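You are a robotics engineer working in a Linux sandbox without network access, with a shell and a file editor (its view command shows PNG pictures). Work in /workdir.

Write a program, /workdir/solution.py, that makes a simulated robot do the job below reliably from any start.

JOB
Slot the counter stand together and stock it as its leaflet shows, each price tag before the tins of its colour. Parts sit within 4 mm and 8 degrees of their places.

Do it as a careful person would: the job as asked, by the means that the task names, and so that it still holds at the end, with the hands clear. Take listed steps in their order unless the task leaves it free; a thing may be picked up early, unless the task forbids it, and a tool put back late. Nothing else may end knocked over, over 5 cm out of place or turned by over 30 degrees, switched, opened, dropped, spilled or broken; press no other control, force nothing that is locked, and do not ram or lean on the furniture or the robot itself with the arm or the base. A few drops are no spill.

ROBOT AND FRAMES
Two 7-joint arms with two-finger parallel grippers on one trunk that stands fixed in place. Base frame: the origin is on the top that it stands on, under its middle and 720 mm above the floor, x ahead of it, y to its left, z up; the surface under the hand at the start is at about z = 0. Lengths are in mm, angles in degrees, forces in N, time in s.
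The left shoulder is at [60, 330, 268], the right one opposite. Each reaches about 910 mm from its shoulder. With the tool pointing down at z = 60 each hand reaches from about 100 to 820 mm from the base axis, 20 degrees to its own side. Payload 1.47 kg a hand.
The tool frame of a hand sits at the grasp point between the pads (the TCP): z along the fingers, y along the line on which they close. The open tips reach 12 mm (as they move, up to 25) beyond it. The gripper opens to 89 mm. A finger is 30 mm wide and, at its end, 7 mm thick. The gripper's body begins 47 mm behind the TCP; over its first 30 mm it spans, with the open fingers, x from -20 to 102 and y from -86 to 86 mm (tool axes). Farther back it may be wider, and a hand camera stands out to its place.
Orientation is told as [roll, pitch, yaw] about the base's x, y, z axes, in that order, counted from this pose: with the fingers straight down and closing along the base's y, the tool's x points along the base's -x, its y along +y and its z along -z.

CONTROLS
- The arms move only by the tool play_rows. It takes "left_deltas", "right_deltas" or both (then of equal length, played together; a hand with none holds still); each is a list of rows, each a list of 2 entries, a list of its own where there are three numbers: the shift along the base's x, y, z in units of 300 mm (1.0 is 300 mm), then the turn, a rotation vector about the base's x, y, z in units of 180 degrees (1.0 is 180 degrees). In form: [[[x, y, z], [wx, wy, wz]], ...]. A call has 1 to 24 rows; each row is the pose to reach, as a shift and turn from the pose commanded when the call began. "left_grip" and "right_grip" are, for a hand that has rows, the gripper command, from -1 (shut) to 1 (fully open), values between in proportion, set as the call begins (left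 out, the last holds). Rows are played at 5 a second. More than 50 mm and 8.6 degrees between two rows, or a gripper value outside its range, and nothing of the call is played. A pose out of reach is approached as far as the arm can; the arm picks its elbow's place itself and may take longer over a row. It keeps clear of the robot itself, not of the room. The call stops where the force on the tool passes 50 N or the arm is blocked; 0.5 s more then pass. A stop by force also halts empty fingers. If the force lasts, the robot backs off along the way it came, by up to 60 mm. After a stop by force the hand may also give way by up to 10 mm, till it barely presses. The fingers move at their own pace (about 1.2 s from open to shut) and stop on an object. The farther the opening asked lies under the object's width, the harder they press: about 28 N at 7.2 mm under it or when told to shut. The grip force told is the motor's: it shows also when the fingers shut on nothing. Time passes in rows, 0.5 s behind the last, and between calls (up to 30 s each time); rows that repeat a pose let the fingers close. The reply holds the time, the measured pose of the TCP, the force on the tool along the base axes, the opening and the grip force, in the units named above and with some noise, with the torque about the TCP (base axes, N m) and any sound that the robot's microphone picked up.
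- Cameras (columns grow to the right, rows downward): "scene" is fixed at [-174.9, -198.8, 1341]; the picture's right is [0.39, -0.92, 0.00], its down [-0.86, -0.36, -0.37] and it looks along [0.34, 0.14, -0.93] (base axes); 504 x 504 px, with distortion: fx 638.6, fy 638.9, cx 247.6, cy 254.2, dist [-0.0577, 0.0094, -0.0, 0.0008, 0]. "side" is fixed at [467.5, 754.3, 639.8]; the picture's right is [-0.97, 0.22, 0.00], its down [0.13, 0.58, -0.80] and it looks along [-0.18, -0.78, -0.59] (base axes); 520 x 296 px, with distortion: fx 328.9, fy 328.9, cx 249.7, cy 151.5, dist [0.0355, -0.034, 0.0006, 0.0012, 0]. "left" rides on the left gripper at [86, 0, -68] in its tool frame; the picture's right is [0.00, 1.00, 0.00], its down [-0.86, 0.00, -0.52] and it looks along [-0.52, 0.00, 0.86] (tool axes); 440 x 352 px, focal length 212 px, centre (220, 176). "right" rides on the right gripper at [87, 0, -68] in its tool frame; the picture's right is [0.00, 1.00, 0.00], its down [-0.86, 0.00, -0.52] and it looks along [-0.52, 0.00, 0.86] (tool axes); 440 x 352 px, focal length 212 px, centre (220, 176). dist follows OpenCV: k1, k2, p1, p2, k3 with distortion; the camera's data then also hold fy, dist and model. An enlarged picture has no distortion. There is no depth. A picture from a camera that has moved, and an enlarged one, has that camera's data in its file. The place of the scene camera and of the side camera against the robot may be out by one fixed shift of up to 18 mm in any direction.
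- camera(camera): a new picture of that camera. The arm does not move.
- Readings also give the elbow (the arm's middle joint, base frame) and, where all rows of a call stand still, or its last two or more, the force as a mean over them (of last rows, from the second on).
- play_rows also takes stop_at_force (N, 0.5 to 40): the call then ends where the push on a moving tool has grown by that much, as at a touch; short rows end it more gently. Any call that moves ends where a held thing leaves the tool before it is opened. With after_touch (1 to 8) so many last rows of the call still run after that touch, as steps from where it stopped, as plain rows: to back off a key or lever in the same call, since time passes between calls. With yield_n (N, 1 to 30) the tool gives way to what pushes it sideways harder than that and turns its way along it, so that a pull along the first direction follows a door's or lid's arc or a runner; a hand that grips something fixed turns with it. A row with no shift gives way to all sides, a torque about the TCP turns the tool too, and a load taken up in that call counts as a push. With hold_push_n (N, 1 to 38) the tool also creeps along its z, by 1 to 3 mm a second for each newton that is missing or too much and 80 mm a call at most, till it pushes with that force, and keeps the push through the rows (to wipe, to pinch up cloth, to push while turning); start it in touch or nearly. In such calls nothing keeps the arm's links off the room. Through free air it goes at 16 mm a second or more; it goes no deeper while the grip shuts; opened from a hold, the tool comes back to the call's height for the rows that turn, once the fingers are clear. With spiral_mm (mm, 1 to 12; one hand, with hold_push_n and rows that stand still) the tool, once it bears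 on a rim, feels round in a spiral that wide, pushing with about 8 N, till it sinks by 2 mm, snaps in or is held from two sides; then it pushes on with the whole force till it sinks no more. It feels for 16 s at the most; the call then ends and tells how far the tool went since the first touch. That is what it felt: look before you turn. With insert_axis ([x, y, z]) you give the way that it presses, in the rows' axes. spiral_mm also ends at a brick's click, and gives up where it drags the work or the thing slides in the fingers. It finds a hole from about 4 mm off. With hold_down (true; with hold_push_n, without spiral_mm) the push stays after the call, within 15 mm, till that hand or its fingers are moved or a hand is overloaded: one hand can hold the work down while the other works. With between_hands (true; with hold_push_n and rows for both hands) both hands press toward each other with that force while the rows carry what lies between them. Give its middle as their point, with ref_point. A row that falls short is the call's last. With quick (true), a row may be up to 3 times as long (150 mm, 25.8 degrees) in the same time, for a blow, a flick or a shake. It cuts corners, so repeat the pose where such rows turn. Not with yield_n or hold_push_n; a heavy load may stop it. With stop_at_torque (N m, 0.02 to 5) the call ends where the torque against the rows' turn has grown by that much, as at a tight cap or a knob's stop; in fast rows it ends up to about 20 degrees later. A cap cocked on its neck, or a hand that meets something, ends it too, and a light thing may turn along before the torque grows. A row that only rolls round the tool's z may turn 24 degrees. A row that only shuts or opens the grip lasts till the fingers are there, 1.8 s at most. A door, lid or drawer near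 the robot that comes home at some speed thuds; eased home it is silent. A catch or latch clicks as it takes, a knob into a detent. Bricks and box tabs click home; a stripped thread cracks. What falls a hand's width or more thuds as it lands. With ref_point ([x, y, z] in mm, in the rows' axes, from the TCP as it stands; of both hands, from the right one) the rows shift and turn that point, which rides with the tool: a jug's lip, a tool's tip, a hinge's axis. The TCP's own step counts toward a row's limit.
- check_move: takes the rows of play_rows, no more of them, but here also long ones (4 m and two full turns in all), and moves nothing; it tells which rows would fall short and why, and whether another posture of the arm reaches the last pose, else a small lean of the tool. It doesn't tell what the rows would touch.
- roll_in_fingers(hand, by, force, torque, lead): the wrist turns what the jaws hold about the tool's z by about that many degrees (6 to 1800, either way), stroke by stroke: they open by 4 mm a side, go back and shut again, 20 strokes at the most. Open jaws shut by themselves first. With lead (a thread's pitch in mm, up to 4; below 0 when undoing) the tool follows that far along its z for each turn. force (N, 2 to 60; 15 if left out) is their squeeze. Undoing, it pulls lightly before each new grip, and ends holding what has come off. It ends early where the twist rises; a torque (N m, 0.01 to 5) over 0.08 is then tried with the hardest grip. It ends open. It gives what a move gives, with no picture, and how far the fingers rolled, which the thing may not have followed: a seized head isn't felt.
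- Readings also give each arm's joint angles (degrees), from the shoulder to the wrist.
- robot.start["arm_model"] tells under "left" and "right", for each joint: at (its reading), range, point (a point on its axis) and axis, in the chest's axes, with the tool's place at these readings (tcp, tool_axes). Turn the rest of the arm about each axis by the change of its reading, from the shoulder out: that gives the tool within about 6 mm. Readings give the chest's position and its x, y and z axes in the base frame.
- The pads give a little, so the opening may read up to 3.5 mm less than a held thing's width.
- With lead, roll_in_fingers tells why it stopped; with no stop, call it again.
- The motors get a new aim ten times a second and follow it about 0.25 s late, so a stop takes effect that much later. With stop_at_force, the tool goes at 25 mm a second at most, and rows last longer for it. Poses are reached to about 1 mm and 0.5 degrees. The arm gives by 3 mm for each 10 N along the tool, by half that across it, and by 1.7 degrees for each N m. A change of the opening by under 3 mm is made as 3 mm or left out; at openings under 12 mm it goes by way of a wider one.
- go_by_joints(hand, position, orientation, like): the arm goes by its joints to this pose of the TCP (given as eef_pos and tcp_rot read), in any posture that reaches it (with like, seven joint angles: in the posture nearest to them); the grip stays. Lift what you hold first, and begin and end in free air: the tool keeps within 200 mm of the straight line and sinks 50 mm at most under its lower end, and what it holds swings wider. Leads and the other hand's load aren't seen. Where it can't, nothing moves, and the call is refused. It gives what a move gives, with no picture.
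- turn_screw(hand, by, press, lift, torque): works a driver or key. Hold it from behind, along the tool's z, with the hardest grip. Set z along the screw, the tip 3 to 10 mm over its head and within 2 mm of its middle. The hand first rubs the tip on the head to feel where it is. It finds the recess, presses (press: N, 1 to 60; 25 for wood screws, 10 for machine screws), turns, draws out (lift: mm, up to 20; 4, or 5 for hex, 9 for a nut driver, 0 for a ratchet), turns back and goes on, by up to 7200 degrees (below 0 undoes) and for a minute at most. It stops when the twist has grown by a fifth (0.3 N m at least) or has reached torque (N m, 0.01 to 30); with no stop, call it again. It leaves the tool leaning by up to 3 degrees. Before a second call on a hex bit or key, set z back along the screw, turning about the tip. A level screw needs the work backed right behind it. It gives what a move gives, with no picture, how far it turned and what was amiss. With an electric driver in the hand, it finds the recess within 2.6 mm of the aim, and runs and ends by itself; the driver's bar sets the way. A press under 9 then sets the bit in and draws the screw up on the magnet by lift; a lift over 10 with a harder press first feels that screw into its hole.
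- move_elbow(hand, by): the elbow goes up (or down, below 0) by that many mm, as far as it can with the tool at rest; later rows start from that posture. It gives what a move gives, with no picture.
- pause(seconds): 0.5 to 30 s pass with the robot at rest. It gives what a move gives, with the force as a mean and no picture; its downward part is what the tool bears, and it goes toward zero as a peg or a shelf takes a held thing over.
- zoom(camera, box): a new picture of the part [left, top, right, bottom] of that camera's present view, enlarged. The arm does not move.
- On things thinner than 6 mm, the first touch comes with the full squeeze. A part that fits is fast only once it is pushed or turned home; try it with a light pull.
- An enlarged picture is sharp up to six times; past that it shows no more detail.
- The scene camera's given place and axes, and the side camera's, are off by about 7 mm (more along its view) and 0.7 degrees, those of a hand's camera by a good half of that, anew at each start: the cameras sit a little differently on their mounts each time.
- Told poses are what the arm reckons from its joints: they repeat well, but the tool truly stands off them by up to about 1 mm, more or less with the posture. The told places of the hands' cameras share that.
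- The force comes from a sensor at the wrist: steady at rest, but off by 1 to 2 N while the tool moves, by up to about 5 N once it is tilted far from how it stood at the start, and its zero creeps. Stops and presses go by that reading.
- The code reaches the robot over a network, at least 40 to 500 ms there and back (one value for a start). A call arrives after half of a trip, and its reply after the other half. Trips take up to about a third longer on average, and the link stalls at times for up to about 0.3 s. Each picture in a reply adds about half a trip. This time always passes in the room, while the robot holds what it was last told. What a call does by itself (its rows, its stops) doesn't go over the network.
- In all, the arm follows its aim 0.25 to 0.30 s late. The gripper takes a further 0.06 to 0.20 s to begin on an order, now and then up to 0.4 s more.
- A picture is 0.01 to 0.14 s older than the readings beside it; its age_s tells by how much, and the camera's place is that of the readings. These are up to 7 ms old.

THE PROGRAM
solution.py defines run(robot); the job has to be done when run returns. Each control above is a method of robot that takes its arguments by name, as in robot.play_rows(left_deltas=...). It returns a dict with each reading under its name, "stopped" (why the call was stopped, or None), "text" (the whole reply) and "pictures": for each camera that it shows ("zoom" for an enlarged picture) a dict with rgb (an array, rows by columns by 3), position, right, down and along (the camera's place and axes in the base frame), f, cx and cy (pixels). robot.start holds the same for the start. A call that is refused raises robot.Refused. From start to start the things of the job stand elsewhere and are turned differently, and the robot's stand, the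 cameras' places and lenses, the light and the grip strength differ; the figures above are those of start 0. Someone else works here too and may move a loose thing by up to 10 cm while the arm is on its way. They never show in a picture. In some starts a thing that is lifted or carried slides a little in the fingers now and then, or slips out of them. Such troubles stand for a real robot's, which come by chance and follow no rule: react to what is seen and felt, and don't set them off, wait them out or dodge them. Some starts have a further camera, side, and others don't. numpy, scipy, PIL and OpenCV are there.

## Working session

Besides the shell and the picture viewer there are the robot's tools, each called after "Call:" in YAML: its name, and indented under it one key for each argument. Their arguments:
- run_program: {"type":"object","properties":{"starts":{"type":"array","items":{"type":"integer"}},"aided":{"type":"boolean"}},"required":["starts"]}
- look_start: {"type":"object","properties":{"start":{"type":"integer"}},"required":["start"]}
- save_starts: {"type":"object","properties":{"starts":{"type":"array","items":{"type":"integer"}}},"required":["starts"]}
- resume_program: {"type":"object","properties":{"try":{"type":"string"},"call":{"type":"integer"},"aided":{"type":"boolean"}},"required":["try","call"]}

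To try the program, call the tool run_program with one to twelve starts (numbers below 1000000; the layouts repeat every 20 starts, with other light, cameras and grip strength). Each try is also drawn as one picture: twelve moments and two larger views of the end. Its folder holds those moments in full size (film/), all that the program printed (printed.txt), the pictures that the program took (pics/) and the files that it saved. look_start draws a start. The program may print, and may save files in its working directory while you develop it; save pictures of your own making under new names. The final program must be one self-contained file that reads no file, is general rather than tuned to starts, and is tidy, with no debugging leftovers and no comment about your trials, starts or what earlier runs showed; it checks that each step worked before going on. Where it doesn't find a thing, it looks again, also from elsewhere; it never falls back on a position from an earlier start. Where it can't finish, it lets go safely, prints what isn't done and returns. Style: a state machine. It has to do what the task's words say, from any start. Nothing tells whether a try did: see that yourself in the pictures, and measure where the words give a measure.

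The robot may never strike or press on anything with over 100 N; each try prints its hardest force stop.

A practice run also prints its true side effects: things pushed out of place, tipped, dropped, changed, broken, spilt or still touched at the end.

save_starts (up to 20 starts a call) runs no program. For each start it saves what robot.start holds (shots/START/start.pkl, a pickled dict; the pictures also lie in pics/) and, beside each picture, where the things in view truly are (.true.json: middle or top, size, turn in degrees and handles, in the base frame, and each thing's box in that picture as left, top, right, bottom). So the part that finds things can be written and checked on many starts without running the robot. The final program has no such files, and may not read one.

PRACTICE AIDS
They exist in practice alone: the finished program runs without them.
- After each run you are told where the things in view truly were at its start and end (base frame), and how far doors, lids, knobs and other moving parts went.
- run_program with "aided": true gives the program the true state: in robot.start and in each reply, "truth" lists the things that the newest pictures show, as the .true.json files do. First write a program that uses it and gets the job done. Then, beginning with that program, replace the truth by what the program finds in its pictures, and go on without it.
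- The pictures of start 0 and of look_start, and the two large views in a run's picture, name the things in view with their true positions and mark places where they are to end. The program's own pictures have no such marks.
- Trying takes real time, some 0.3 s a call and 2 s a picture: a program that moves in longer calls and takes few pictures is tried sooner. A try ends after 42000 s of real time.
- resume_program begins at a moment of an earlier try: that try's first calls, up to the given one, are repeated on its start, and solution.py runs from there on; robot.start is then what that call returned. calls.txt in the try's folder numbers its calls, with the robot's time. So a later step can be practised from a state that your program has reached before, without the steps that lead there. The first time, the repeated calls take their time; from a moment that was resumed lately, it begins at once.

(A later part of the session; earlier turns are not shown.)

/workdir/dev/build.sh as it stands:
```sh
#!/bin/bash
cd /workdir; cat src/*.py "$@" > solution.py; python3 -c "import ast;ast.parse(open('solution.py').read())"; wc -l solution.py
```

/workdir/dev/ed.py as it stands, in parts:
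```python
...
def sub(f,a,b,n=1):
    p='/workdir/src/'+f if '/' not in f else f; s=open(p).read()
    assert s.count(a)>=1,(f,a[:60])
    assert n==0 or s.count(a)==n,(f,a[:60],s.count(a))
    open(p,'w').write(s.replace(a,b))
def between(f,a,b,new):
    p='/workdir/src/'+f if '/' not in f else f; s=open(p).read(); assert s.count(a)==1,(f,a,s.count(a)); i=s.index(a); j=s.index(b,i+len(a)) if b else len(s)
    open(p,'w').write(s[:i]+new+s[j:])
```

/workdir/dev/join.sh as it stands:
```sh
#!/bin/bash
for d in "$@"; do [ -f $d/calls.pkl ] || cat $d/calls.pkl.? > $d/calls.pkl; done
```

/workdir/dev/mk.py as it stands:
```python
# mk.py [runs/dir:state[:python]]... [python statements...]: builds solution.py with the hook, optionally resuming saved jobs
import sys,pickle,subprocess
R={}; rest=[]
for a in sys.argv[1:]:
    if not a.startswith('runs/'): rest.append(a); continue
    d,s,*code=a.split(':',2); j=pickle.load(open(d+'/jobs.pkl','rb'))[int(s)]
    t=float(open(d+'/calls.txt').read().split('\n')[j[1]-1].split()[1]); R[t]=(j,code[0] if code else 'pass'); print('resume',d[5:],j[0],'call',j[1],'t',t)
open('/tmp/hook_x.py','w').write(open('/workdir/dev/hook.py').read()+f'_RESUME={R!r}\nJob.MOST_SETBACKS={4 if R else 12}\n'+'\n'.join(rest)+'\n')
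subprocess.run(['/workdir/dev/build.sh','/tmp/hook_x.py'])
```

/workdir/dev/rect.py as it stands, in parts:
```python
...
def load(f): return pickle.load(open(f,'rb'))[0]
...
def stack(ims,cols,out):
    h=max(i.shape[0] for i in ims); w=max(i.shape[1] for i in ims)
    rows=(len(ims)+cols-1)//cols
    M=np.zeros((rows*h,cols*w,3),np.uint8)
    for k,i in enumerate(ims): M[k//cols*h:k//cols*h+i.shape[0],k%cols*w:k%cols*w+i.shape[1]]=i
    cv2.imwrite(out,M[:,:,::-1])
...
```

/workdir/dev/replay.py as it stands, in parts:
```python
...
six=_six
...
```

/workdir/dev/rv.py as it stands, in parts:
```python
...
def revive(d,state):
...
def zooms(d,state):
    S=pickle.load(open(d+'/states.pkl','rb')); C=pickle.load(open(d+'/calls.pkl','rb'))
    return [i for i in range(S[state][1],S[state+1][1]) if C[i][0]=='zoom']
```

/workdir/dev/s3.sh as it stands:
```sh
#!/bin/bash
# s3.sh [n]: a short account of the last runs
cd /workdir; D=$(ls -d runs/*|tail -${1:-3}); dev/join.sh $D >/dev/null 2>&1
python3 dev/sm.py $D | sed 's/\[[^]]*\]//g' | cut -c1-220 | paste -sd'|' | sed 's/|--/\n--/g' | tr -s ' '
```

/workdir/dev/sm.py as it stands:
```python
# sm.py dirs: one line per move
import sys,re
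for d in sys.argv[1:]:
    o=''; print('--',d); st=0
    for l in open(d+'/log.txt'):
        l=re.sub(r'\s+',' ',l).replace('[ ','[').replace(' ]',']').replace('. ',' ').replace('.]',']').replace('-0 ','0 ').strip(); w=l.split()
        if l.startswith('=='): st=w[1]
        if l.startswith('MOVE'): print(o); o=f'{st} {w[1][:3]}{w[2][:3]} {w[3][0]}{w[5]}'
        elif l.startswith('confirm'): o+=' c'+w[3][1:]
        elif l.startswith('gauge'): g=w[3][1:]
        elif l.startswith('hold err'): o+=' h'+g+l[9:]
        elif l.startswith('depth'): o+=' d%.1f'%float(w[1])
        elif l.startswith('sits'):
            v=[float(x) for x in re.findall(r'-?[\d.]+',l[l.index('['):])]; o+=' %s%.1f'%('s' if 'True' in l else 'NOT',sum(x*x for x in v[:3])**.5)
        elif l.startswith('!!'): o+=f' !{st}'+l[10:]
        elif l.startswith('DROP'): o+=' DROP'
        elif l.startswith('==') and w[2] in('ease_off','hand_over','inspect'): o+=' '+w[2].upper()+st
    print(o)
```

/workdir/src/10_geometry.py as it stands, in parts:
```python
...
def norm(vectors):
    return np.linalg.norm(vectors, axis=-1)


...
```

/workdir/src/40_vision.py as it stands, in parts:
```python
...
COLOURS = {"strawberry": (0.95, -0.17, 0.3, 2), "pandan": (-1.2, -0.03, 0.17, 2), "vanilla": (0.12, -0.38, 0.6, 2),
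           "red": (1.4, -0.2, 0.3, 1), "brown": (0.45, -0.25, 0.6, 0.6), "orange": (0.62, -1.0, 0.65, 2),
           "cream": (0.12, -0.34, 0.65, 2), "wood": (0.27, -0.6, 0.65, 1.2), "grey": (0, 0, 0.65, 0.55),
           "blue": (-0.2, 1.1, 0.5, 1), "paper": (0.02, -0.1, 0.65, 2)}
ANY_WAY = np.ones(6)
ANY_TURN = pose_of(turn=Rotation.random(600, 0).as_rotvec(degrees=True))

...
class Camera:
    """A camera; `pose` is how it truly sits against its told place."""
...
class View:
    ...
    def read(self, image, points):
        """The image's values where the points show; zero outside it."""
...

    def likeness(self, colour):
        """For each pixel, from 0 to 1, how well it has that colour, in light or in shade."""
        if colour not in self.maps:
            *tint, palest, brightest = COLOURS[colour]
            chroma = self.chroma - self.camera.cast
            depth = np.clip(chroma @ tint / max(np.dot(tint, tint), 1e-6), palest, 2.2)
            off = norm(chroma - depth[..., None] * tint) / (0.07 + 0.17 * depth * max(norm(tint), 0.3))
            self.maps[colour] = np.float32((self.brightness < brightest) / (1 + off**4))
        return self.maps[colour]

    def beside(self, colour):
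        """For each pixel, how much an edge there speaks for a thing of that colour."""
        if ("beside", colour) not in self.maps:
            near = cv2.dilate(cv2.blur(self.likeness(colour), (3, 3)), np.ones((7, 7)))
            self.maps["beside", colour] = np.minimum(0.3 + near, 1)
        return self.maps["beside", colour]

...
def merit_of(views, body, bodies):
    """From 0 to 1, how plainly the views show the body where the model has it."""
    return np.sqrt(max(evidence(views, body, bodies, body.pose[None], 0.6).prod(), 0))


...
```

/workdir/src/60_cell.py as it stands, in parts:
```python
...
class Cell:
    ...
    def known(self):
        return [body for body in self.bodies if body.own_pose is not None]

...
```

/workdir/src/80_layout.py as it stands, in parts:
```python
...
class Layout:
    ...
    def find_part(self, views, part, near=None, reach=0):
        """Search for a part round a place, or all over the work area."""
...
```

View /workdir/my/m.png

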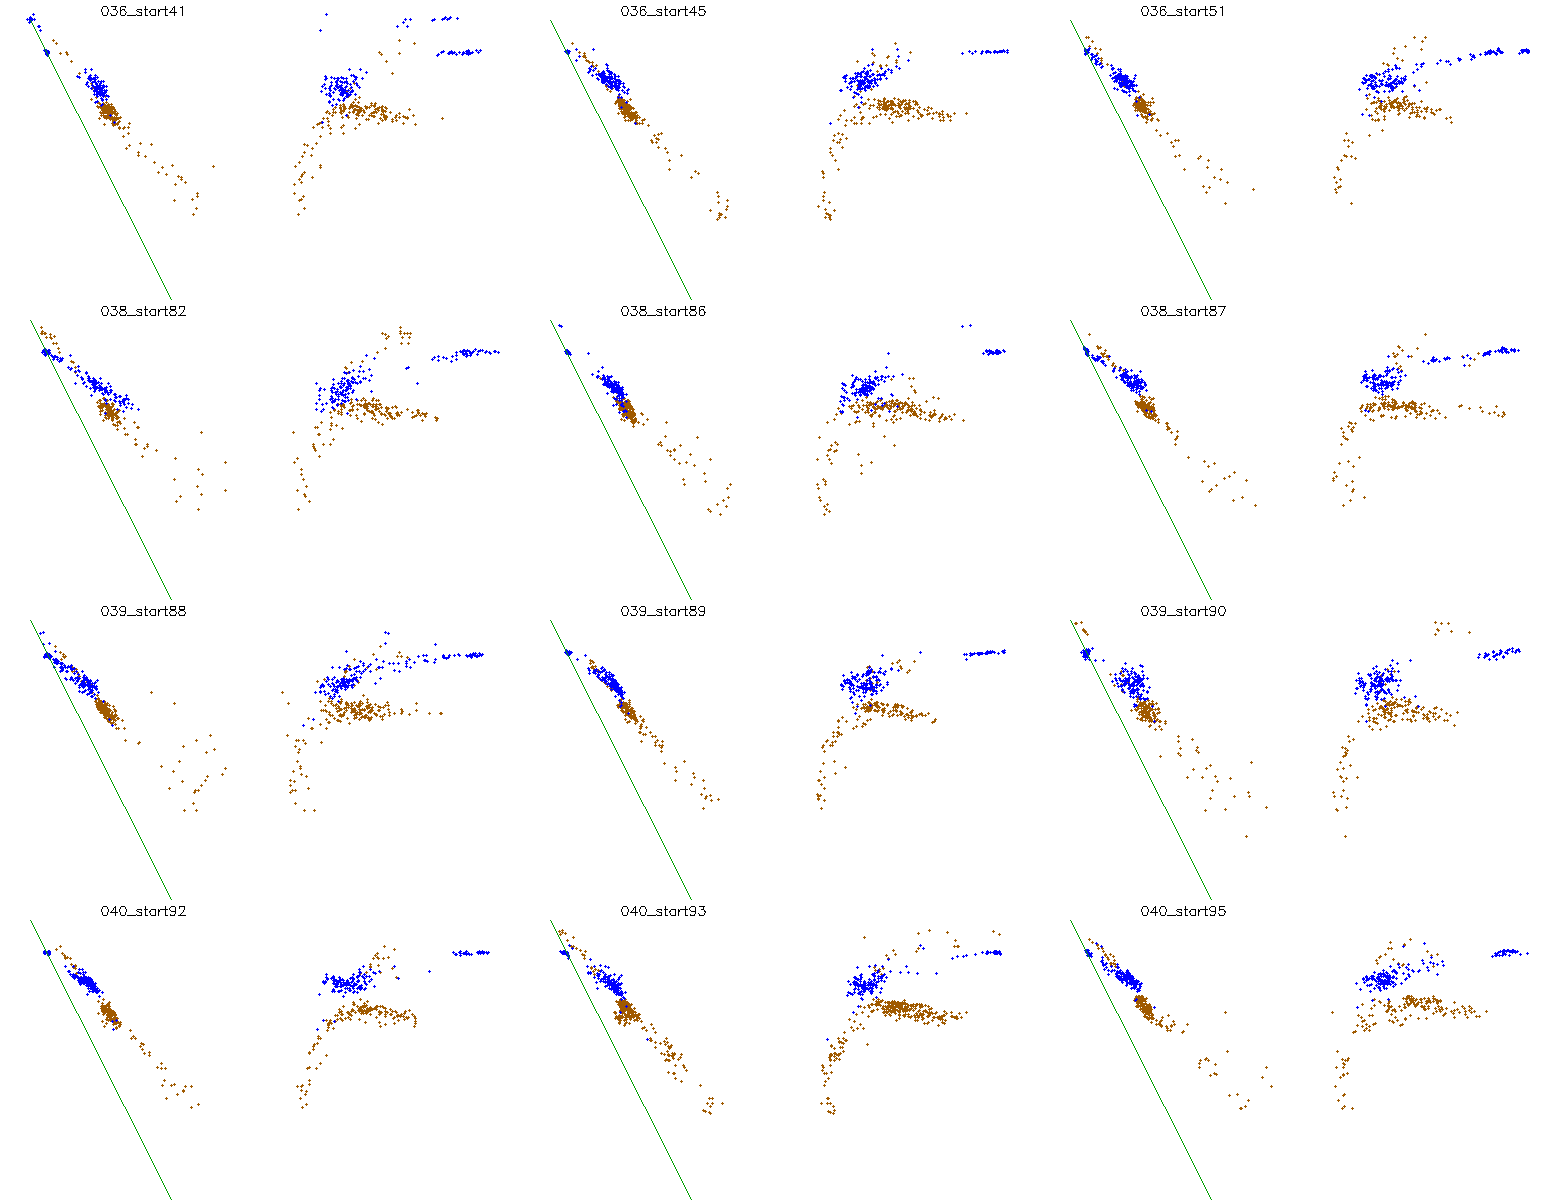

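```bash
cd /workdir && ls shots | tr '\n' ' '; ls shots/0 shots/0/pics; cat > /tmp/a.py <<'E'
exec(open('/workdir/dev/lib.py').read())
ims=[]
for s in (0,3,7,12,16,19,56,63,72,79):
    r=pickle.load(open(f'shots/{s}/start.pkl','rb'))
    for cam in ('scene','left'):
        pic=r['pictures'][cam]; c=Camera(cam,pic); v=c.whole
        f=glob.glob(f'shots/{s}/pics/*{cam}.true.json')[0]; T=json.load(open(f))
        T=T if isinstance(T,list) else T.get('things',T)
        t=[t for t in T if 'rack' in t['name']]
        if not t: continue
        l,tp,rr,b=[max(int(x),0) for x in t[0]['box']]
        ch=(v.chroma-c.cast)[tp:b,l:rr].reshape(-1,2); ch=ch[(ch[:,0]>.12)&(ch[:,0]<.35)&(ch[:,1]<-.2)]
        if len(ch): print(s,cam,len(ch),np.median(ch,0),c.cast)
        if cam=='scene': ims.append(cv2.resize(np.asarray(pic['rgb'])[tp:b,l:rr],(240,240)))
stack(ims,5,'/workdir/my/m.png')
E
python3 /tmp/a.py
```

```text
0 1 10 11 12 13 14 15 16 17 18 19 2 3 4 41 42 45 47 48 5 50 51 54 56 58 6 60 63 64 66 69 7 72 73 75 77 79 8 9 shots/0:
pics
start.pkl

shots/0/pics:
000_left.json
000_left.png
000_left.true.json
000_right.json
000_right.png
000_right.true.json
000_scene.json
000_scene.png
000_scene.true.json
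000_side.json
000_side.png
000_side.true.jsonTraceback (most recent call last):
  File "/tmp/a.py", line 15, in <module>
    stack(ims,5,'/workdir/my/m.png')
    ~~~~~^^^^^^^^^^^^^^^^^^^^^^^^^^^
  File "/workdir/dev/rect.py", line 24, in stack
    h=max(i.shape[0] for i in ims); w=max(i.shape[1] for i in ims)
ValueError: max() iterable argument is empty
```

View /workdir/my/m.png

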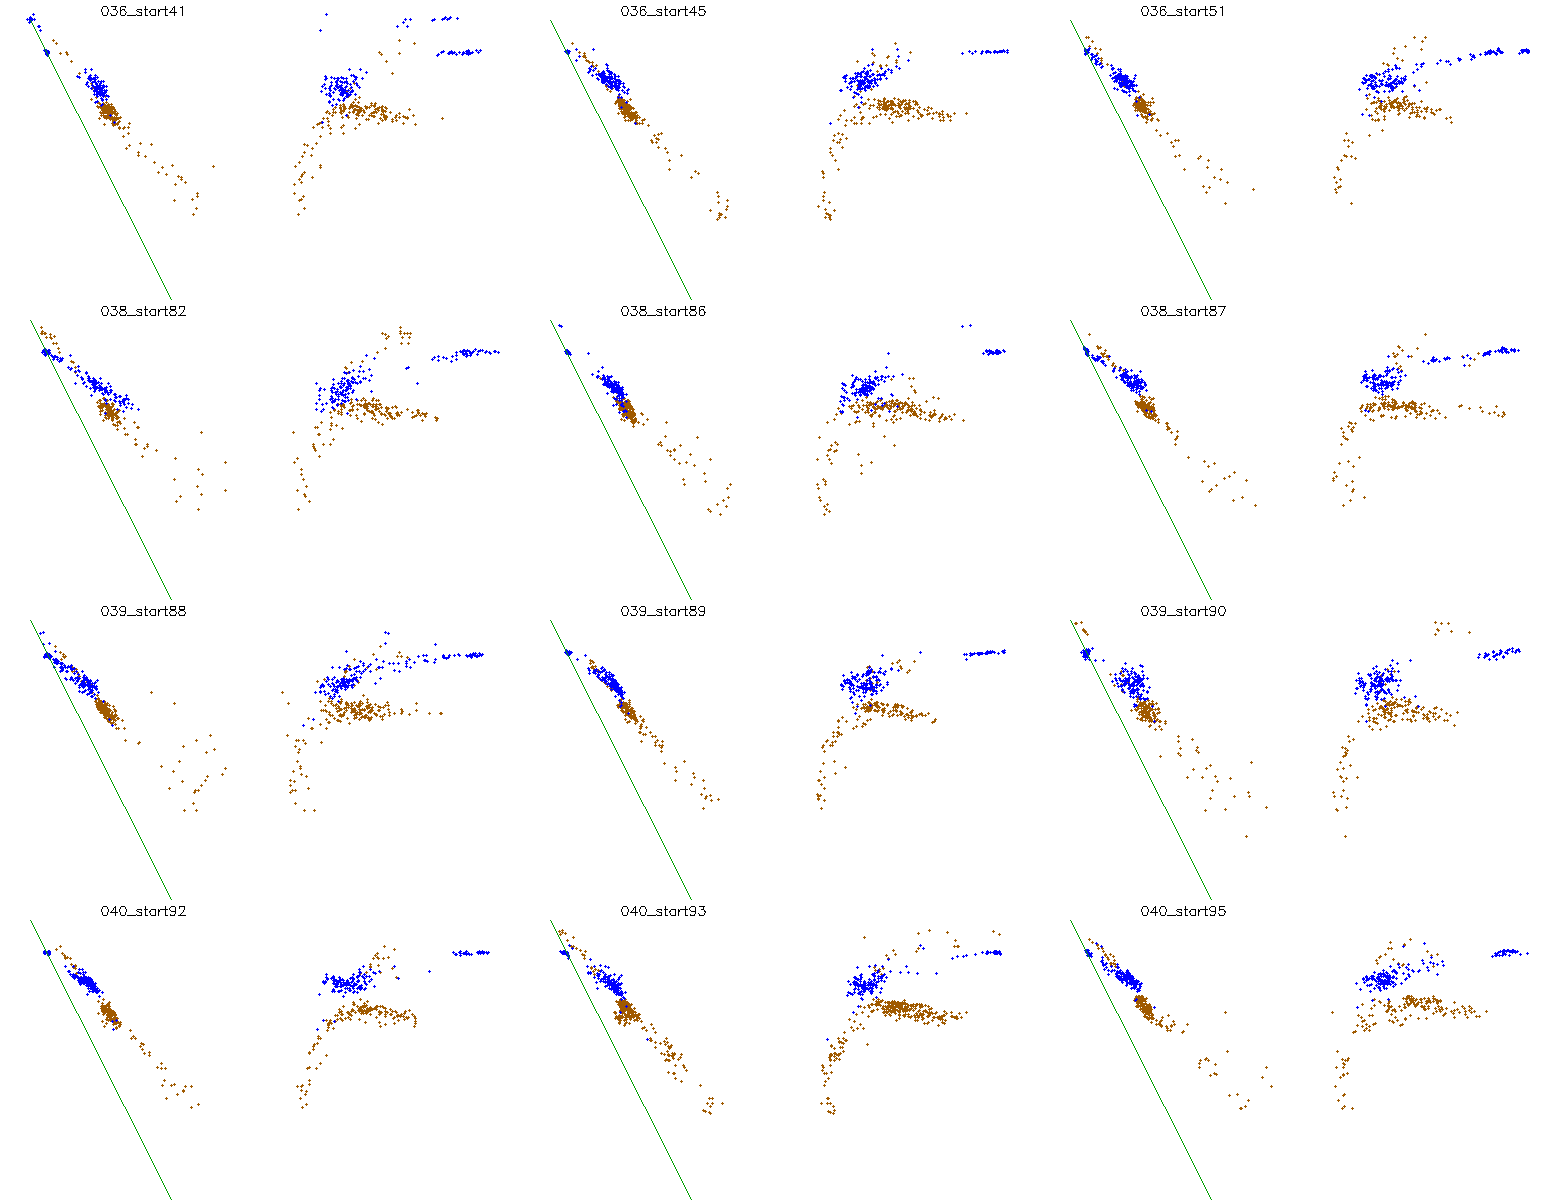

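```bash
cd /workdir && head -c 600 shots/0/pics/000_scene.true.json | tr -d ' \n'; echo; ls -la --time-style=full-iso shots/*/start.pkl | awk '{print $6,substr($7,1,5),$9}' | sort | awk '{print $1,$2}' | uniq -c; sed -i "s/if 'rack' in t\['name'\]/if 'header' in t['name']/" /tmp/a.py; python3 /tmp/a.py
```

```text
{"time_s":0.0,"things":[{"name":"standfoot","centre":[317.0,-1.0,27.0],"size":[250.0,176.0,53.0],"yaw":-88.0,"tilt":0,"foot_top_z":[0.0,53.0],"box":[172,195,303,301]},{"name":"slopingsideboard","centre":[318.0,286.0,65.0],"size":[160.0,5.0,114.0],"yaw":-89.0,"tilt":0,"foot_top_z":[8.0,122.0],"box":[88,180,156,214]},{"name":"slopingsideboard","centre":[362.0,287.0,65.0],"size":[160.0,5.0,114.0],"yaw":-89.0,"tilt":0,"foot_top_z":[8.0,122.0],"box":[96,164,163,198]},{"name":"lowfrontboard","centre":[230.0,285.0,28.0],
      4 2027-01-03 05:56
      6 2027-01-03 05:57
      6 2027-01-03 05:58
      4 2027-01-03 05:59
      2 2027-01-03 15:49
      6 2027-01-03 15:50
      5 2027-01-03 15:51
      5 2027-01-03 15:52
      2 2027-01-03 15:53
0 scene 1483 [ 0.22 -0.32] [ 0.04 -0.06]
0 left 1401 [ 0.27 -0.26] [ 0.04 -0.08]
3 scene 921 [ 0.24 -0.29] [ 0.04 -0.05]
3 left 470 [ 0.19 -0.25] [ 0.03 -0.04]
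7 scene 1810 [ 0.19 -0.29] [-0.   -0.03]
7 left 1348 [ 0.26 -0.28] [ 0.04 -0.04]
12 scene 1720 [ 0.22 -0.31] [ 0.03 -0.03]
12 left 766 [ 0.19 -0.28] [ 0.03 -0.06]
16 scene 792 [ 0.28 -0.3 ] [ 0.02 -0.06]
16 left 1738 [ 0.28 -0.3 ] [ 0.01 -0.05]
19 scene 1256 [ 0.23 -0.3 ] [ 0.02 -0.02]
19 left 995 [ 0.26 -0.27] [-0.02 -0.06]
56 scene 2001 [ 0.21 -0.31] [ 0.01 -0.03]
56 left 1056 [ 0.28 -0.31] [ 0.05 -0.05]
63 scene 2457 [ 0.21 -0.33] [ 0.07 -0.08]
63 left 1444 [ 0.29 -0.27] [ 0.03 -0.09]
72 scene 774 [ 0.24 -0.27] [-0.02  0.  ]
72 left 1619 [ 0.18 -0.29] [ 0.01 -0.03]
79 scene 2629 [ 0.19 -0.3 ] [ 0.02 -0.04]
79 left 922 [ 0.26 -0.27] [ 0.07 -0.06]
```

```bash
cd /workdir && ls runs | tr '\n' ' '; cat > /tmp/a.py <<'E'
import glob,cv2,numpy as np
for d in sorted(glob.glob('runs/*')):
    f=sorted(glob.glob(d+'/pics/*.png'))
    if not f: continue
    o=[]
    for g in f[:1]+f[len(f)//3:len(f)//3+1]+f[-1:]:
        im=cv2.GaussianBlur(np.float32(cv2.imread(g)[...,::-1]),(0,0),1); l=np.log(im+6); c=(l[...,::2]-l[...,1:2]).reshape(-1,2)
        a=((abs(c[:,0]-.22)<.06)&(abs(c[:,1]+.36)<.07)).mean(); b=((abs(c[:,0]-.28)<.06)&(abs(c[:,1]+.62)<.07)).mean()
        o.append(f'{100*a:.0f}/{100*b:.0f}')
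    print(d[5:],len(f),*o,end=' | ')
E
python3 /tmp/a.py
```

```text
002_start0 003_start0 004_start0 005_start0 006_start0 007_start8 008_start11 008_start28 009_start31 010_start31 010_start34 011_start30 011_start31 011_start34 012_start0 013_start20 013_start23 014_start0 014_start23 015_start23 015_start4 016_start23 017_start23 018_start23 019_start23 020_start23 021_start20 021_start23 022_start20 023_start20 024_start20 025_start20 026_start20 027_start23 028_start20 029_start23 030_start20 031_start41 031_start42 031_start45 031_start47 031_start48 031_start50 031_start51 031_start54 033_start47 033_start51 033_start54 034_start47 035_start47 035_start54 036_start41 036_start45 036_start51 037_start41 038_start82 038_start86 038_start87 039_start88 039_start89 039_start90 040_start92 040_start93 040_start95 041_start92 042_start92 043_start92 044_start95 045_start95 046_start90 047_start93 048_start88 036_start41 264 5/0 14/0 1/0 | 036_start45 181 6/0 37/0 9/0 | 036_start51 204 0/0 0/0 3/0 | 037_start41 16 4/0 0/0 5/0 | 038_start82 217 5/0 14/0 0/0 | 038_start86 303 3/0 0/0 0/0 | 038_start87 295 4/0 3/0 0/0 | 039_start88 240 1/0 1/0 6/0 | 039_start89 275 7/0 0/0 0/0 | 039_start90 220 8/0 0/0 0/0 | 040_start92 184 1/0 2/0 8/0 | 040_start93 202 8/0 6/0 4/0 | 040_start95 182 4/0 0/0 1/0 | 041_start92 11 2/0 16/0 0/0 | 042_start92 25 2/0 2/0 9/0 | 043_start92 23 2/0 0/0 1/0 | 044_start95 23 3/0 0/0 4/0 | 045_start95 43 4/0 39/0 2/0 | 046_start90 62 2/0 14/0 22/1 | 047_start93 28 2/0 24/0 0/0 | 048_start88 36 0/0 0/0 0/0 | 
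```

```bash
cd /workdir && cat > /tmp/e.py <<'E'
exec(open('/workdir/dev/ed.py').read())
sub('src/40_vision.py','"cream": (0.12, -0.34, 0.65, 2)','"cream": (0.14, -0.32, 0.45, 2)',1)
sub('src/40_vision.py','''ANY_WAY = np.ones(6)
''','''RIVALS = {"cream": (0.2, -0.33)}  # the tint of lit wood comes near that colour
ANY_WAY = np.ones(6)
''',1)
between('src/40_vision.py','''    def likeness(self, colour):''','''    def beside(self, colour):''','''    def off_tint(self, tint, palest):
        """For each pixel, how far it is from that tint, be it paler or deeper; 1 is the usual spread."""
        chroma = self.chroma - self.camera.cast
        depth = np.clip(chroma @ tint / max(np.dot(tint, tint), 1e-6), palest, 2.2)
        return norm(chroma - depth[..., None] * tint) / (0.07 + 0.17 * depth * max(norm(tint), 0.3))

    def likeness(self, colour):
        """For each pixel, from 0 to 1, how well it has that colour, in light or in shade."""
        if colour not in self.maps:
            *tint, palest, brightest = COLOURS[colour]
            likeness = (self.brightness < brightest) / (1 + self.off_tint(tint, palest) ** 4)
            if colour in RIVALS:
                likeness *= 1 - 0.8 / (1 + (2.5 * self.off_tint(RIVALS[colour], 1)) ** 4)
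            self.maps[colour] = np.float32(likeness)
        return self.maps[colour]

''')
E
cat dev/ed.py; python3 /tmp/e.py; grep -n -A3 "return self.maps\[colour\]" src/40_vision.py;  cat > /tmp/a.py <<'E'
exec(open('/workdir/dev/rv.py').read())
d='runs/046_start90'
job,cell,lay,V=revive(d,3)
z=zooms(d,3); print(z)
vs=[V[i] for i in z]
fb=lay.boards[4]
lay.find_part(vs,fb,lay.last_seen[fb][:3,3],220)
print(six(fb.pose), merit_of(vs,fb,cell.known()))
E
python3 /tmp/a.py; head -12 dev/chart.py dev/regauge.py
```

```text
import sys
def sub(f,a,b,n=1):
    p='/workdir/src/'+f if '/' not in f else f; s=open(p).read()
    assert s.count(a)>=1,(f,a[:60])
    assert n==0 or s.count(a)==n,(f,a[:60],s.count(a))
    open(p,'w').write(s.replace(a,b))
def between(f,a,b,new):
    p='/workdir/src/'+f if '/' not in f else f; s=open(p).read(); assert s.count(a)==1,(f,a,s.count(a)); i=s.index(a); j=s.index(b,i+len(a)) if b else len(s)
    open(p,'w').write(s[:i]+new+s[j:])
109:        return self.maps[colour]
110-
111-    def beside(self, colour):
112-        """For each pixel, how much an edge there speaks for a thing of that colour."""
[110, 111, 112, 113, 119, 120, 121, 122]
search front board 8 merit 0.37 [ 280.2  219.7  102.    -6.5   -2.6 -123.4] [ 28.9  66.6 140.9] cpu 6.42
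search front board 8 merit 0.39 [234.6 317.2  27.    0.2   0.2 -90.3] [53.6 50.2 74.6] cpu 5.79
search front board 8 merit 0.49 [ 246.1  219.     4.3   90.2   -0.5 -124. ] [66.8 92.  45.9] cpu 4.51
search front board 8 merit 0.72 [ 248.2  216.3   24.7  101.6    8.4 -124.5] [ 91.4  97.9 144.3] cpu 6.24
search front board 8 merit 0.72 [ 248.2  216.2   24.7 -101.6   -8.4   55.5] [ 91.6  97.9 144.3] cpu 15.09
search front board 8 merit 0.72 [ 248.2  216.2   24.7 -101.6   -8.4   55.5] [ 91.6  97.9 144.3] cpu 14.60
[ 248.2   216.25   24.72  101.64    8.39 -124.51] 0.7178569337791463
==> dev/chart.py <==
# chart.py dirs: runs the charting again on the recorded views, and compares with the truth
exec(open('/workdir/dev/replay.py').read()); search=_search
for d in sys.argv[1:]:
    S=pickle.load(open(d+'/states.pkl','rb')); names=[s[0] for s in S]; c=names.index('choose'); cell,lay,V=restore(d,c); t0=time.process_time()
    lay.overview=overview({k:v for k,v in V.items() if k<S[c-1][1]}); ks=[k for k in V if S[c-1][1]<=k<S[c][1]]
    G=[[V[k] for k in g] for _,g in itertools.groupby(ks,lambda k:id(V[k].station))]; pairs=iter([G[-4]+G[-3],G[-2]+G[-1]])
    lay.from_two_sides=lambda *a,**k:next(pairs); lay.wider_looks=lambda:[lay.overview]
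    for b in [lay.rack,lay.tray,*lay.parts]: b.pose=None
    lay.find_anywhere(lay.rack,np.arange(-180,0,7.5)); lay.find_boards(); lay.find_goods(); T=truth(int(d.split('start')[1])); o=[]
    for b in lay.parts:
        w=b.name.split(); ts=[t for t in T if w[0] in t['name'] and t['name'].endswith(w[1])]
        o.append('NONE' if b.pose is None else '%.0f'%min([norm(tpose(t,np.mean(t['foot_top_z']))[:3,3]-b.place) for t in ts],default=-1))

==> dev/regauge.py <==
# regauge.py word dirs: runs the gauge of each check state again
exec(open('/workdir/dev/rv.py').read()); _ECHO=False
for d in sys.argv[2:]:
    J=pickle.load(open(d+'/jobs.pkl','rb')); log=open(d+'/log.txt').read()
    for s,j in enumerate(J):
        if j[0]!='check' or not re.search(f'== {s} check.*'+sys.argv[1],log): continue
        job,cell,lay,V=revive(d,s); m=job.move
        if not m.seat: continue
        r=lay.gauge(lay.anchored([V[k] for k in zooms(d,s)]),m.part,resting_play(m.part)); t=log[log.index(f'== {s} check'):]
        n=six(inv(lay.foot.pose@m.seat.pose)@m.part.pose)[:5]; w=np.array(re.search(r"sits.*\[(.*)\]",t)[1].split(),float)[:5]; wm=re.search(r"gauge \D*(\S+)",t)[1]; print(*((d[5:],s,m.part.name,"%.2f"%r,n.round(1),"was",wm,w,"\n") if np.abs(n-w).max()>0.7 else ".") ,end="",flush=True)
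```

```bash
cd /workdir && (python3 dev/chart.py runs/040_start93 runs/039_start88 runs/038_start86 2>&1 | grep -v "^ \|^search" | cut -c1-200) & cd /workdir; python3 dev/regauge.py front runs/039* runs/040_start9[35] runs/038* 2>&1 | cut -c1-200; wait; python3 dev/mk.py; df -h /workdir | tail -1
```

```text
039_start88 78 front board 0.75 [-1.  -0.1  0.7 -0.3 -0.1] was 0.64 [-0.1 -0.1  0.7 -0.3 -0.1] 
..040_start93 57 front board 0.71 [-0.2  0.2  2.3  1.  -0.2] was 0.55 [-0.3 -0.4  2.3 -0.6 -0.2] 
..038_start86 57 front board 0.72 [ 0.  -0.6  0.8 -0.2  0.1] was 0.51 [-0.3 -0.4 -0.2 -0.7 -0.4] 
.
runs/040_start93 1 1 1 1 1 1 1 1 1 1 1 0 1 1 cpu 146 rss 821
runs/039_start88 1 1 1 1 1 1 1 1 1 1 1 2 1 1 cpu 148 rss 943
runs/038_start86 2 1 1 1 1 2 2 3 3 3 3 2 2 2 cpu 106 rss 992
2755 solution.py
/dev/vda        252G  4.2G   77G   6% /
```

Call:
run_program:
  starts: [96,97,98]

```text
start 96: the program ran to its end; ended at 1974 s after 1115 calls; force stops 1, the hardest at 50 N; side effects: under crate was pushed out of place; picture: runs/049_start96/film.png
truly, at the start (base frame, mm): stand foot middle [357.0, 47.0, 27.0], turned 104.0 degrees; sloping side board middle [315.0, 340.0, 65.0], turned -90.0 degrees; sloping side board middle [359.0, 340.0, 65.0], turned -90.0 degrees; low front board middle [227.0, 340.0, 28.0], turned -90.0 degrees; middle board middle [271.0, 340.0, 32.0], turned -90.0 degrees; header board middle [403.0, 340.0, 86.0], turned -90.0 degrees; strawberry price tag middle [206.0, -305.0, 18.0], turned -88.0 degrees; strawberry wafer tin middle [287.0, -230.0, 52.0], turned -90.0 degrees; strawberry wafer tin middle [362.0, -306.0, 52.0], turned -90.0 degrees; pandan price tag middle [220.0, -154.0, 26.0], turned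 -90.0 degrees; pandan wafer tin middle [287.0, -306.0, 52.0], turned -90.0 degrees; pandan wafer tin middle [362.0, -154.0, 52.0], turned -90.0 degrees; vanilla price tag middle [220.0, -230.0, 26.0], turned -90.0 degrees; vanilla wafer tin middle [267.0, -140.0, 52.0], turned -179.0 degrees; vanilla wafer tin middle [362.0, -230.0, 52.0], turned -90.0 degrees; strawberry wafer multipack middle [501.0, -356.0, 257.0], turned 87.0 degrees
truly, at the end (base frame, mm): stand foot middle [357.0, 47.0, 27.0], turned 104.0 degrees; sloping side board middle [383.0, -54.0, 69.0], turned -166.0 degrees; sloping side board middle [331.0, 149.0, 69.0], turned -166.0 degrees; low front board middle [421.0, 63.0, 48.0], turned 104.0 degrees; middle board middle [357.0, 47.0, 74.0], turned 104.0 degrees; header board middle [293.0, 32.0, 138.0], turned 104.0 degrees; strawberry price tag middle [206.0, -324.0, 18.0], turned -91.0 degrees; strawberry wafer tin middle [282.0, -231.0, 52.0], turned -91.0 degrees; strawberry wafer tin middle [356.0, -308.0, 52.0], turned -91.0 degrees; pandan price tag middle [217.0, -152.0, 26.0], turned -91.0 degrees; pandan wafer tin middle [281.0, -307.0, 52.0], turned -91.0 degrees; pandan wafer tin middle [359.0, -156.0, 52.0], turned -91.0 degrees; vanilla price tag middle [216.0, -229.0, 26.0], turned -91.0 degrees; vanilla wafer tin middle [264.0, -141.0, 52.0], turned 180.0 degrees; vanilla wafer tin middle [357.0, -232.0, 52.0], turned -91.0 degrees
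truly, parts that move: cardboard liner flap turns from 0 (shut) to 93 (open) degrees: 93 at the start, 93 to 93 on the way, 93 at the end
Setback: the header board slipped out of the fingers.
Setback: the fingers missed the strawberry tag.
Setback: the fingers missed the strawberry tag.
Setback: the fingers missed the strawberry tag.
Setback: the right arm did not keep to its way.
Setback: the right arm did not keep to its way.
Setback: the right arm did not keep to its way.
Setback: the right arm did not keep to its way.
Setback: the fingers missed the strawberry tag.
Setback: the fingers missed the strawberry tag.
Setback: the fingers missed the strawberry tag.
Setback: the fingers missed the strawberry tag.
Not done: strawberry tag, pandan tag, vanilla tag, strawberry tin, pandan tin, vanilla tin, strawberry tin, pandan tin, vanilla tin

start 97: the program ran to its end; ended at 1844 s after 923 calls; force stops 0; side effects: none; picture: runs/049_start97/film.png
truly, at the start (base frame, mm): stand foot middle [328.0, 10.0, 27.0], turned -94.0 degrees; sloping side board middle [315.0, 290.0, 65.0], turned -90.0 degrees; sloping side board middle [359.0, 290.0, 65.0], turned -90.0 degrees; low front board middle [227.0, 290.0, 28.0], turned -90.0 degrees; middle board middle [271.0, 290.0, 32.0], turned -90.0 degrees; header board middle [403.0, 290.0, 86.0], turned -90.0 degrees; strawberry price tag middle [208.0, -356.0, 26.0], turned -90.0 degrees; strawberry wafer tin middle [275.0, -281.0, 52.0], turned -90.0 degrees; strawberry wafer tin middle [350.0, -357.0, 52.0], turned -90.0 degrees; pandan price tag middle [209.0, -204.0, 26.0], turned -90.0 degrees; pandan wafer tin middle [263.0, -361.0, 52.0], turned 23.0 degrees; pandan wafer tin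 middle [351.0, -205.0, 52.0], turned -90.0 degrees; vanilla price tag middle [269.0, -145.0, 5.0], turned -5.0 degrees; vanilla wafer tin middle [276.0, -205.0, 52.0], turned -90.0 degrees; vanilla wafer tin middle [350.0, -281.0, 52.0], turned -90.0 degrees; strawberry wafer multipack middle [501.0, -406.0, 257.0], turned 87.0 degrees
truly, at the end (base frame, mm): stand foot middle [328.0, 10.0, 27.0], turned -94.0 degrees; sloping side board middle [336.0, 113.0, 69.0], turned -4.0 degrees; sloping side board middle [321.0, -96.0, 69.0], turned -4.0 degrees; low front board middle [262.0, 14.0, 48.0], turned -94.0 degrees; middle board middle [328.0, 9.0, 74.0], turned -94.0 degrees; header board middle [394.0, 4.0, 138.0], turned -94.0 degrees; strawberry price tag middle [267.0, 76.0, 60.0], turned 86.0 degrees; strawberry wafer tin middle [366.0, 68.0, 93.0], turned -59.0 degrees; strawberry wafer tin middle [299.0, 73.0, 60.0], turned -113.0 degrees; pandan price tag middle [262.0, 15.0, 60.0], turned -94.0 degrees; pandan wafer tin middle [295.0, 11.0, 60.0], turned 1.0 degrees; pandan wafer tin middle [361.0, 7.0, 93.0], turned -94.0 degrees; vanilla price tag middle [258.0, -47.0, 60.0], turned 86.0 degrees; vanilla wafer tin middle [357.0, -55.0, 93.0], turned -94.0 degrees; vanilla wafer tin middle [291.0, -50.0, 60.0], turned -95.0 degrees; left full carton flap middle [234.0, -705.0, 402.0], turned to 243.0 degrees (shut 0.0, open 190.0)
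truly, parts that move: left full carton flap turns from 0 (shut) to 190 (open) degrees: 243 at the start, 243 to 243 on the way, 243 at the end; cardboard liner flap turns from 0 (shut) to 93 (open) degrees: 93 at the start, 93 to 93 on the way, 93 at the end
The stand is built and stocked.

start 98: the program ran to its end; ended at 1819 s after 1085 calls; force stops 0; side effects: none; picture: runs/049_start98/film.png
truly, at the start (base frame, mm): stand foot middle [286.0, -30.0, 27.0], turned -1.0 degrees; sloping side board middle [318.0, 297.0, 65.0], turned -96.0 degrees; sloping side board middle [362.0, 292.0, 65.0], turned -96.0 degrees; low front board middle [230.0, 306.0, 28.0], turned -96.0 degrees; middle board middle [274.0, 301.0, 32.0], turned -96.0 degrees; header board middle [405.0, 288.0, 86.0], turned -96.0 degrees; strawberry price tag middle [220.0, -356.0, 26.0], turned -90.0 degrees; strawberry wafer tin middle [287.0, -280.0, 52.0], turned -90.0 degrees; strawberry wafer tin middle [362.0, -356.0, 52.0], turned -90.0 degrees; pandan price tag middle [211.0, -176.0, 22.0], turned 83.0 degrees; pandan wafer tin middle [278.0, -368.0, 52.0], turned -69.0 degrees; pandan wafer tin middle [362.0, -204.0, 52.0], turned -90.0 degrees; vanilla price tag middle [220.0, -280.0, 26.0], turned -90.0 degrees; vanilla wafer tin middle [287.0, -204.0, 52.0], turned -90.0 degrees; vanilla wafer tin middle [362.0, -280.0, 52.0], turned -90.0 degrees; strawberry wafer multipack middle [501.0, -406.0, 257.0], turned 87.0 degrees
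truly, at the end (base frame, mm): stand foot middle [286.0, -30.0, 27.0], turned -1.0 degrees; sloping side board middle [182.0, -29.0, 69.0], turned 90.0 degrees; sloping side board middle [392.0, -31.0, 69.0], turned 89.0 degrees; low front board middle [286.0, -96.0, 48.0], turned 0.0 degrees; middle board middle [287.0, -30.0, 74.0], turned -1.0 degrees; header board middle [288.0, 37.0, 138.0], turned -1.0 degrees; strawberry price tag middle [226.0, -95.0, 60.0], turned -1.0 degrees; strawberry wafer tin middle [225.0, 4.0, 93.0], turned -25.0 degrees; strawberry wafer tin middle [225.0, -63.0, 60.0], turned 17.0 degrees; pandan price tag middle [285.0, -96.0, 60.0], turned 180.0 degrees; pandan wafer tin middle [286.0, 4.0, 93.0], turned 42.0 degrees; pandan wafer tin middle [286.0, -62.0, 60.0], turned 0.0 degrees; vanilla price tag middle [348.0, -96.0, 60.0], turned 0.0 degrees; vanilla wafer tin middle [349.0, 4.0, 93.0], turned 0.0 degrees; vanilla wafer tin middle [347.0, -63.0, 60.0], turned -1.0 degrees; left full carton flap middle [234.0, -705.0, 402.0], turned to 243.0 degrees (shut 0.0, open 190.0)
truly, parts that move: left full carton flap turns from 0 (shut) to 190 (open) degrees: 243 at the start, 243 to 243 on the way, 243 at the end; cardboard liner flap turns from 0 (shut) to 93 (open) degrees: 93 at the start, 93 to 93 on the way, 93 at the end
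Setback: the pandan tin is not seen in the fingers.
Setback: the pandan tin is not seen in the fingers.
Setback: the pandan tin is not seen in the fingers.
The stand is built and stocked.
```

```bash
cd /workdir && dev/s3.sh; grep -n "^== .*choose" runs/049_start96/log.txt | awk '{print $2}' | tr '\n' ' '; grep "^MOVE straw" runs/049_start96/log.txt | tr -s ' ' | cut -c1-170
```

```text
-- runs/049_start96| c.66 c.63 c.58 c.66 c.65 c.46|3 sidboa l28 c.68 h.71 d-0.3 s0.4|12 heaboa l76 c.49 d0.2 c.51|19 sidboa l51 c.65 h.77 d-0.8 s0.2|28 heaboa l25 c.51 !31 the header board slipped out of the fingers INSPECT33 s0.5 s0.2|34 heaboa l25 c.46 h.65 d0.3 s1.3|43 midboa r36|45 midboa r36 c.59 h.60 d-0.6 s0.5|54 froboa r101 c.72 h.71 d0.8 s0.9 c.85|63 strtag l91 c.80 !65 the fingers missed the strawberry tag INSPECT67 s1.2 s0.4 s1.2 s0.5 s0.9 c.85|68 strtag r92 c.83 !70 the fingers missed the strawberry tag INSPECT72 s1.1 s0.5 s1.4 s0.5 s0.9 c.81|73 strtag r86 c.74 !75 the fingers missed the strawberry tag INSPECT77 !77 the right arm did not keep to its way INSPECT79 !79 the right arm did not keep to its way INSPECT81 !81 the right arm did not keep to its way INS|86 strtag r107 c.81 !88 the fingers missed the strawberry tag INSPECT90 s1.2 s0.6 s1.4 s0.6 s1.0 c.82|91 strtag r116 c.83|93 strtag r137 c.80 !95 the fingers missed the strawberry tag INSPECT97 s1.4 s0.5 s1.6 s0.6 s1.0 c.84|98 strtag r127 c.71 !100 the fingers missed the strawberry tag INSPECT102 s0.7 s0.6 s1.5 s0.7 s1.0 c.78|103 strtag r133 c.79 !105 the fingers missed the strawberry tag
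-- runs/049_start97| c.53 c.55 c.52 c.56 c.57 c.45|3 sidboa l28 c.68 h.72 d0.2 s0.1|12 heaboa l76 c.55 d-0.1 c.52|19 sidboa l51 c.65 h.68 d0.5 s2.4|28 heaboa l25 c.57 h.59 d0.4 s1.1|37 midboa r36 c.63 h.61 EASE_OFF43 h.63 d0.4 s0.4|49 froboa r64 c.75 h.68 d1.3 s1.5|58 strtag r75 c.75 h.62 d1.0 s1.0|67 pantag r56 c.77 h.55 d1.1 s1.2 c.72|76 vantin r38 c.60 d0.1 c.57 c.73|83 vantag l141 c.62 d-0.6 c.65 c.74|90 vantag r156 c.70 d-0.2 c.71 c.68|97 vantag r29 c.66 h.73 d1.2 s1.1|106 strtin l67 c.63 h.52 d3.0 EASE_OFF113 h.53 d2.6 EASE_OFF117 h.52 d2.0 s1.1|123 pantin r85 c.68 h.52 d1.4 s0.8|132 vantin r83 c.46 h.57 d1.3 s1.3|141 strtin r67 c.71 h.47 d0.9 s1.1|150 pantin r90 c.66 h.54 d0.3 s0.8|159 vantin l95 c.61 h.62 d0.6 s0.8 INSPECT169 s0.8 s2.0 s1.4 s0.4 s1.4 s0.9 s1.4 s1.9 s1.0 s0.8 s1.0 s0.7 s0.9 s1.2
-- runs/049_start98| c.63 c.75 c.56 c.72 c.70 c.47|3 sidboa l28 c.57 h.77 d0.4 s0.1|12 heaboa l76 c.52 d0.1 c.48|19 sidboa l51 c.67 h.76 d-0.5 s0.6|28 heaboa l25 c.52 h.51 d1.0 s1.1|37 midboa r36 c.57 h.59 EASE_OFF43 h.65 EASE_OFF46 h.63 d-1.2 s0.9|52 froboa r67 c.74 h.66 d1.2 s1.7|61 strtag r87 c.82 h.61 d0.3 s1.3 c.78|70 pantag l72 c.74 d-0.2 c.70 c.76|77 pantag r55 c.78 h.58 d-0.0 s0.7|86 strtin r38 c.73 d-1.0 c.66|93 vantag l36 c.77 h.69 d0.4 s0.8|102 strtin r66 c.64 h.51 EASE_OFF108 h.51 d1.2 s0.8|114 pantin r76 c.69 !118 the pandan tin is not seen in the fingers !121 the pandan tin is not seen in the fingers !124 the pandan tin is not seen in the fingers d-0.2 c.67 INSPECT130 s1.3 s0.8 s1.3 s0.7 s0.6 s1.7 s1.6 s0|131 pantin l85 c.69 h.53 d1.2 s1.2|140 vantin l78 c.63 h.60 d0.5 s0.9|149 strtin l67 c.68 h.70 d0.4 s1.3|158 pantin r75 c.66 h.54 d0.4 s0.6|167 vantin l82 c.64 h.57 d0.8 s1.5 INSPECT177 s0.8 s1.0 s1.0 s0.6 s0.9 s2.0 s1.5 s1.0 s0.3 s1.0 s0.9 s1.3 s0.5 s1.2
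3 12 19 28 34 43 45 54 63 68 73 86 91 93 98 103 MOVE strawberry tag left cost 91 [ 205.6 -304.1 16.9 0.1 0. -88.5] -> [ 130. -75. 13.5 0. 0. -142.5] grip [ -5.3 -7. 29.7 18. 0. -90. ]
MOVE strawberry tag right cost 92 [ 210. -326.4 17.8 -0. 0. 91.4] -> [ 205. -510. 13.5 0. 0. -178.6] grip [-29.7 -5.1 26.3 22.7 -11. -20. ]
MOVE strawberry tag right cost 86 [ 208.4 -324.2 16.9 0.1 0. 89.7] -> [130. 105. 13.5 0. 0. 89.7] grip [-29.7 -5.1 26.3 -22.7 11. 160. ]
MOVE strawberry tag right cost 107 [ 208.3 -323.3 17.4 0.3 -0.2 89.2] -> [ 295. -540. 13.5 0. 0. -90.8] grip [-10.5 0. 30.3 -18.9 -41.6 27.2]
MOVE strawberry tag right cost 116 [ 208.8 -323.5 17.4 0.1 -0. 89.4] -> [ 205. -510. 13.5 0. 0. 179.4] grip [-29.7 -5.1 26.3 22.7 -11. -20. ]
MOVE strawberry tag right cost 137 [ 208.5 -323.2 17.4 0. -0.1 89.1] -> [ 205. -510. 13.5 0. 0. 179.1] grip [-29.7 -5.1 26.3 22.7 -11. -20. ]
MOVE strawberry tag right cost 127 [ 207.7 -322.9 17.1 0.1 -0.1 89.1] -> [130. 105. 13.5 0. 0. 89.1] grip [-29.7 -5.1 26.3 -22.7 11. 160. ]
MOVE strawberry tag right cost 133 [ 207.8 -323. 17.8 0.2 -0.1 89.3] -> [ 205. -510. 13.5 0. 0. -144.7] grip [ -9.9 -5.3 29.7 18. -45. -0. ]
```

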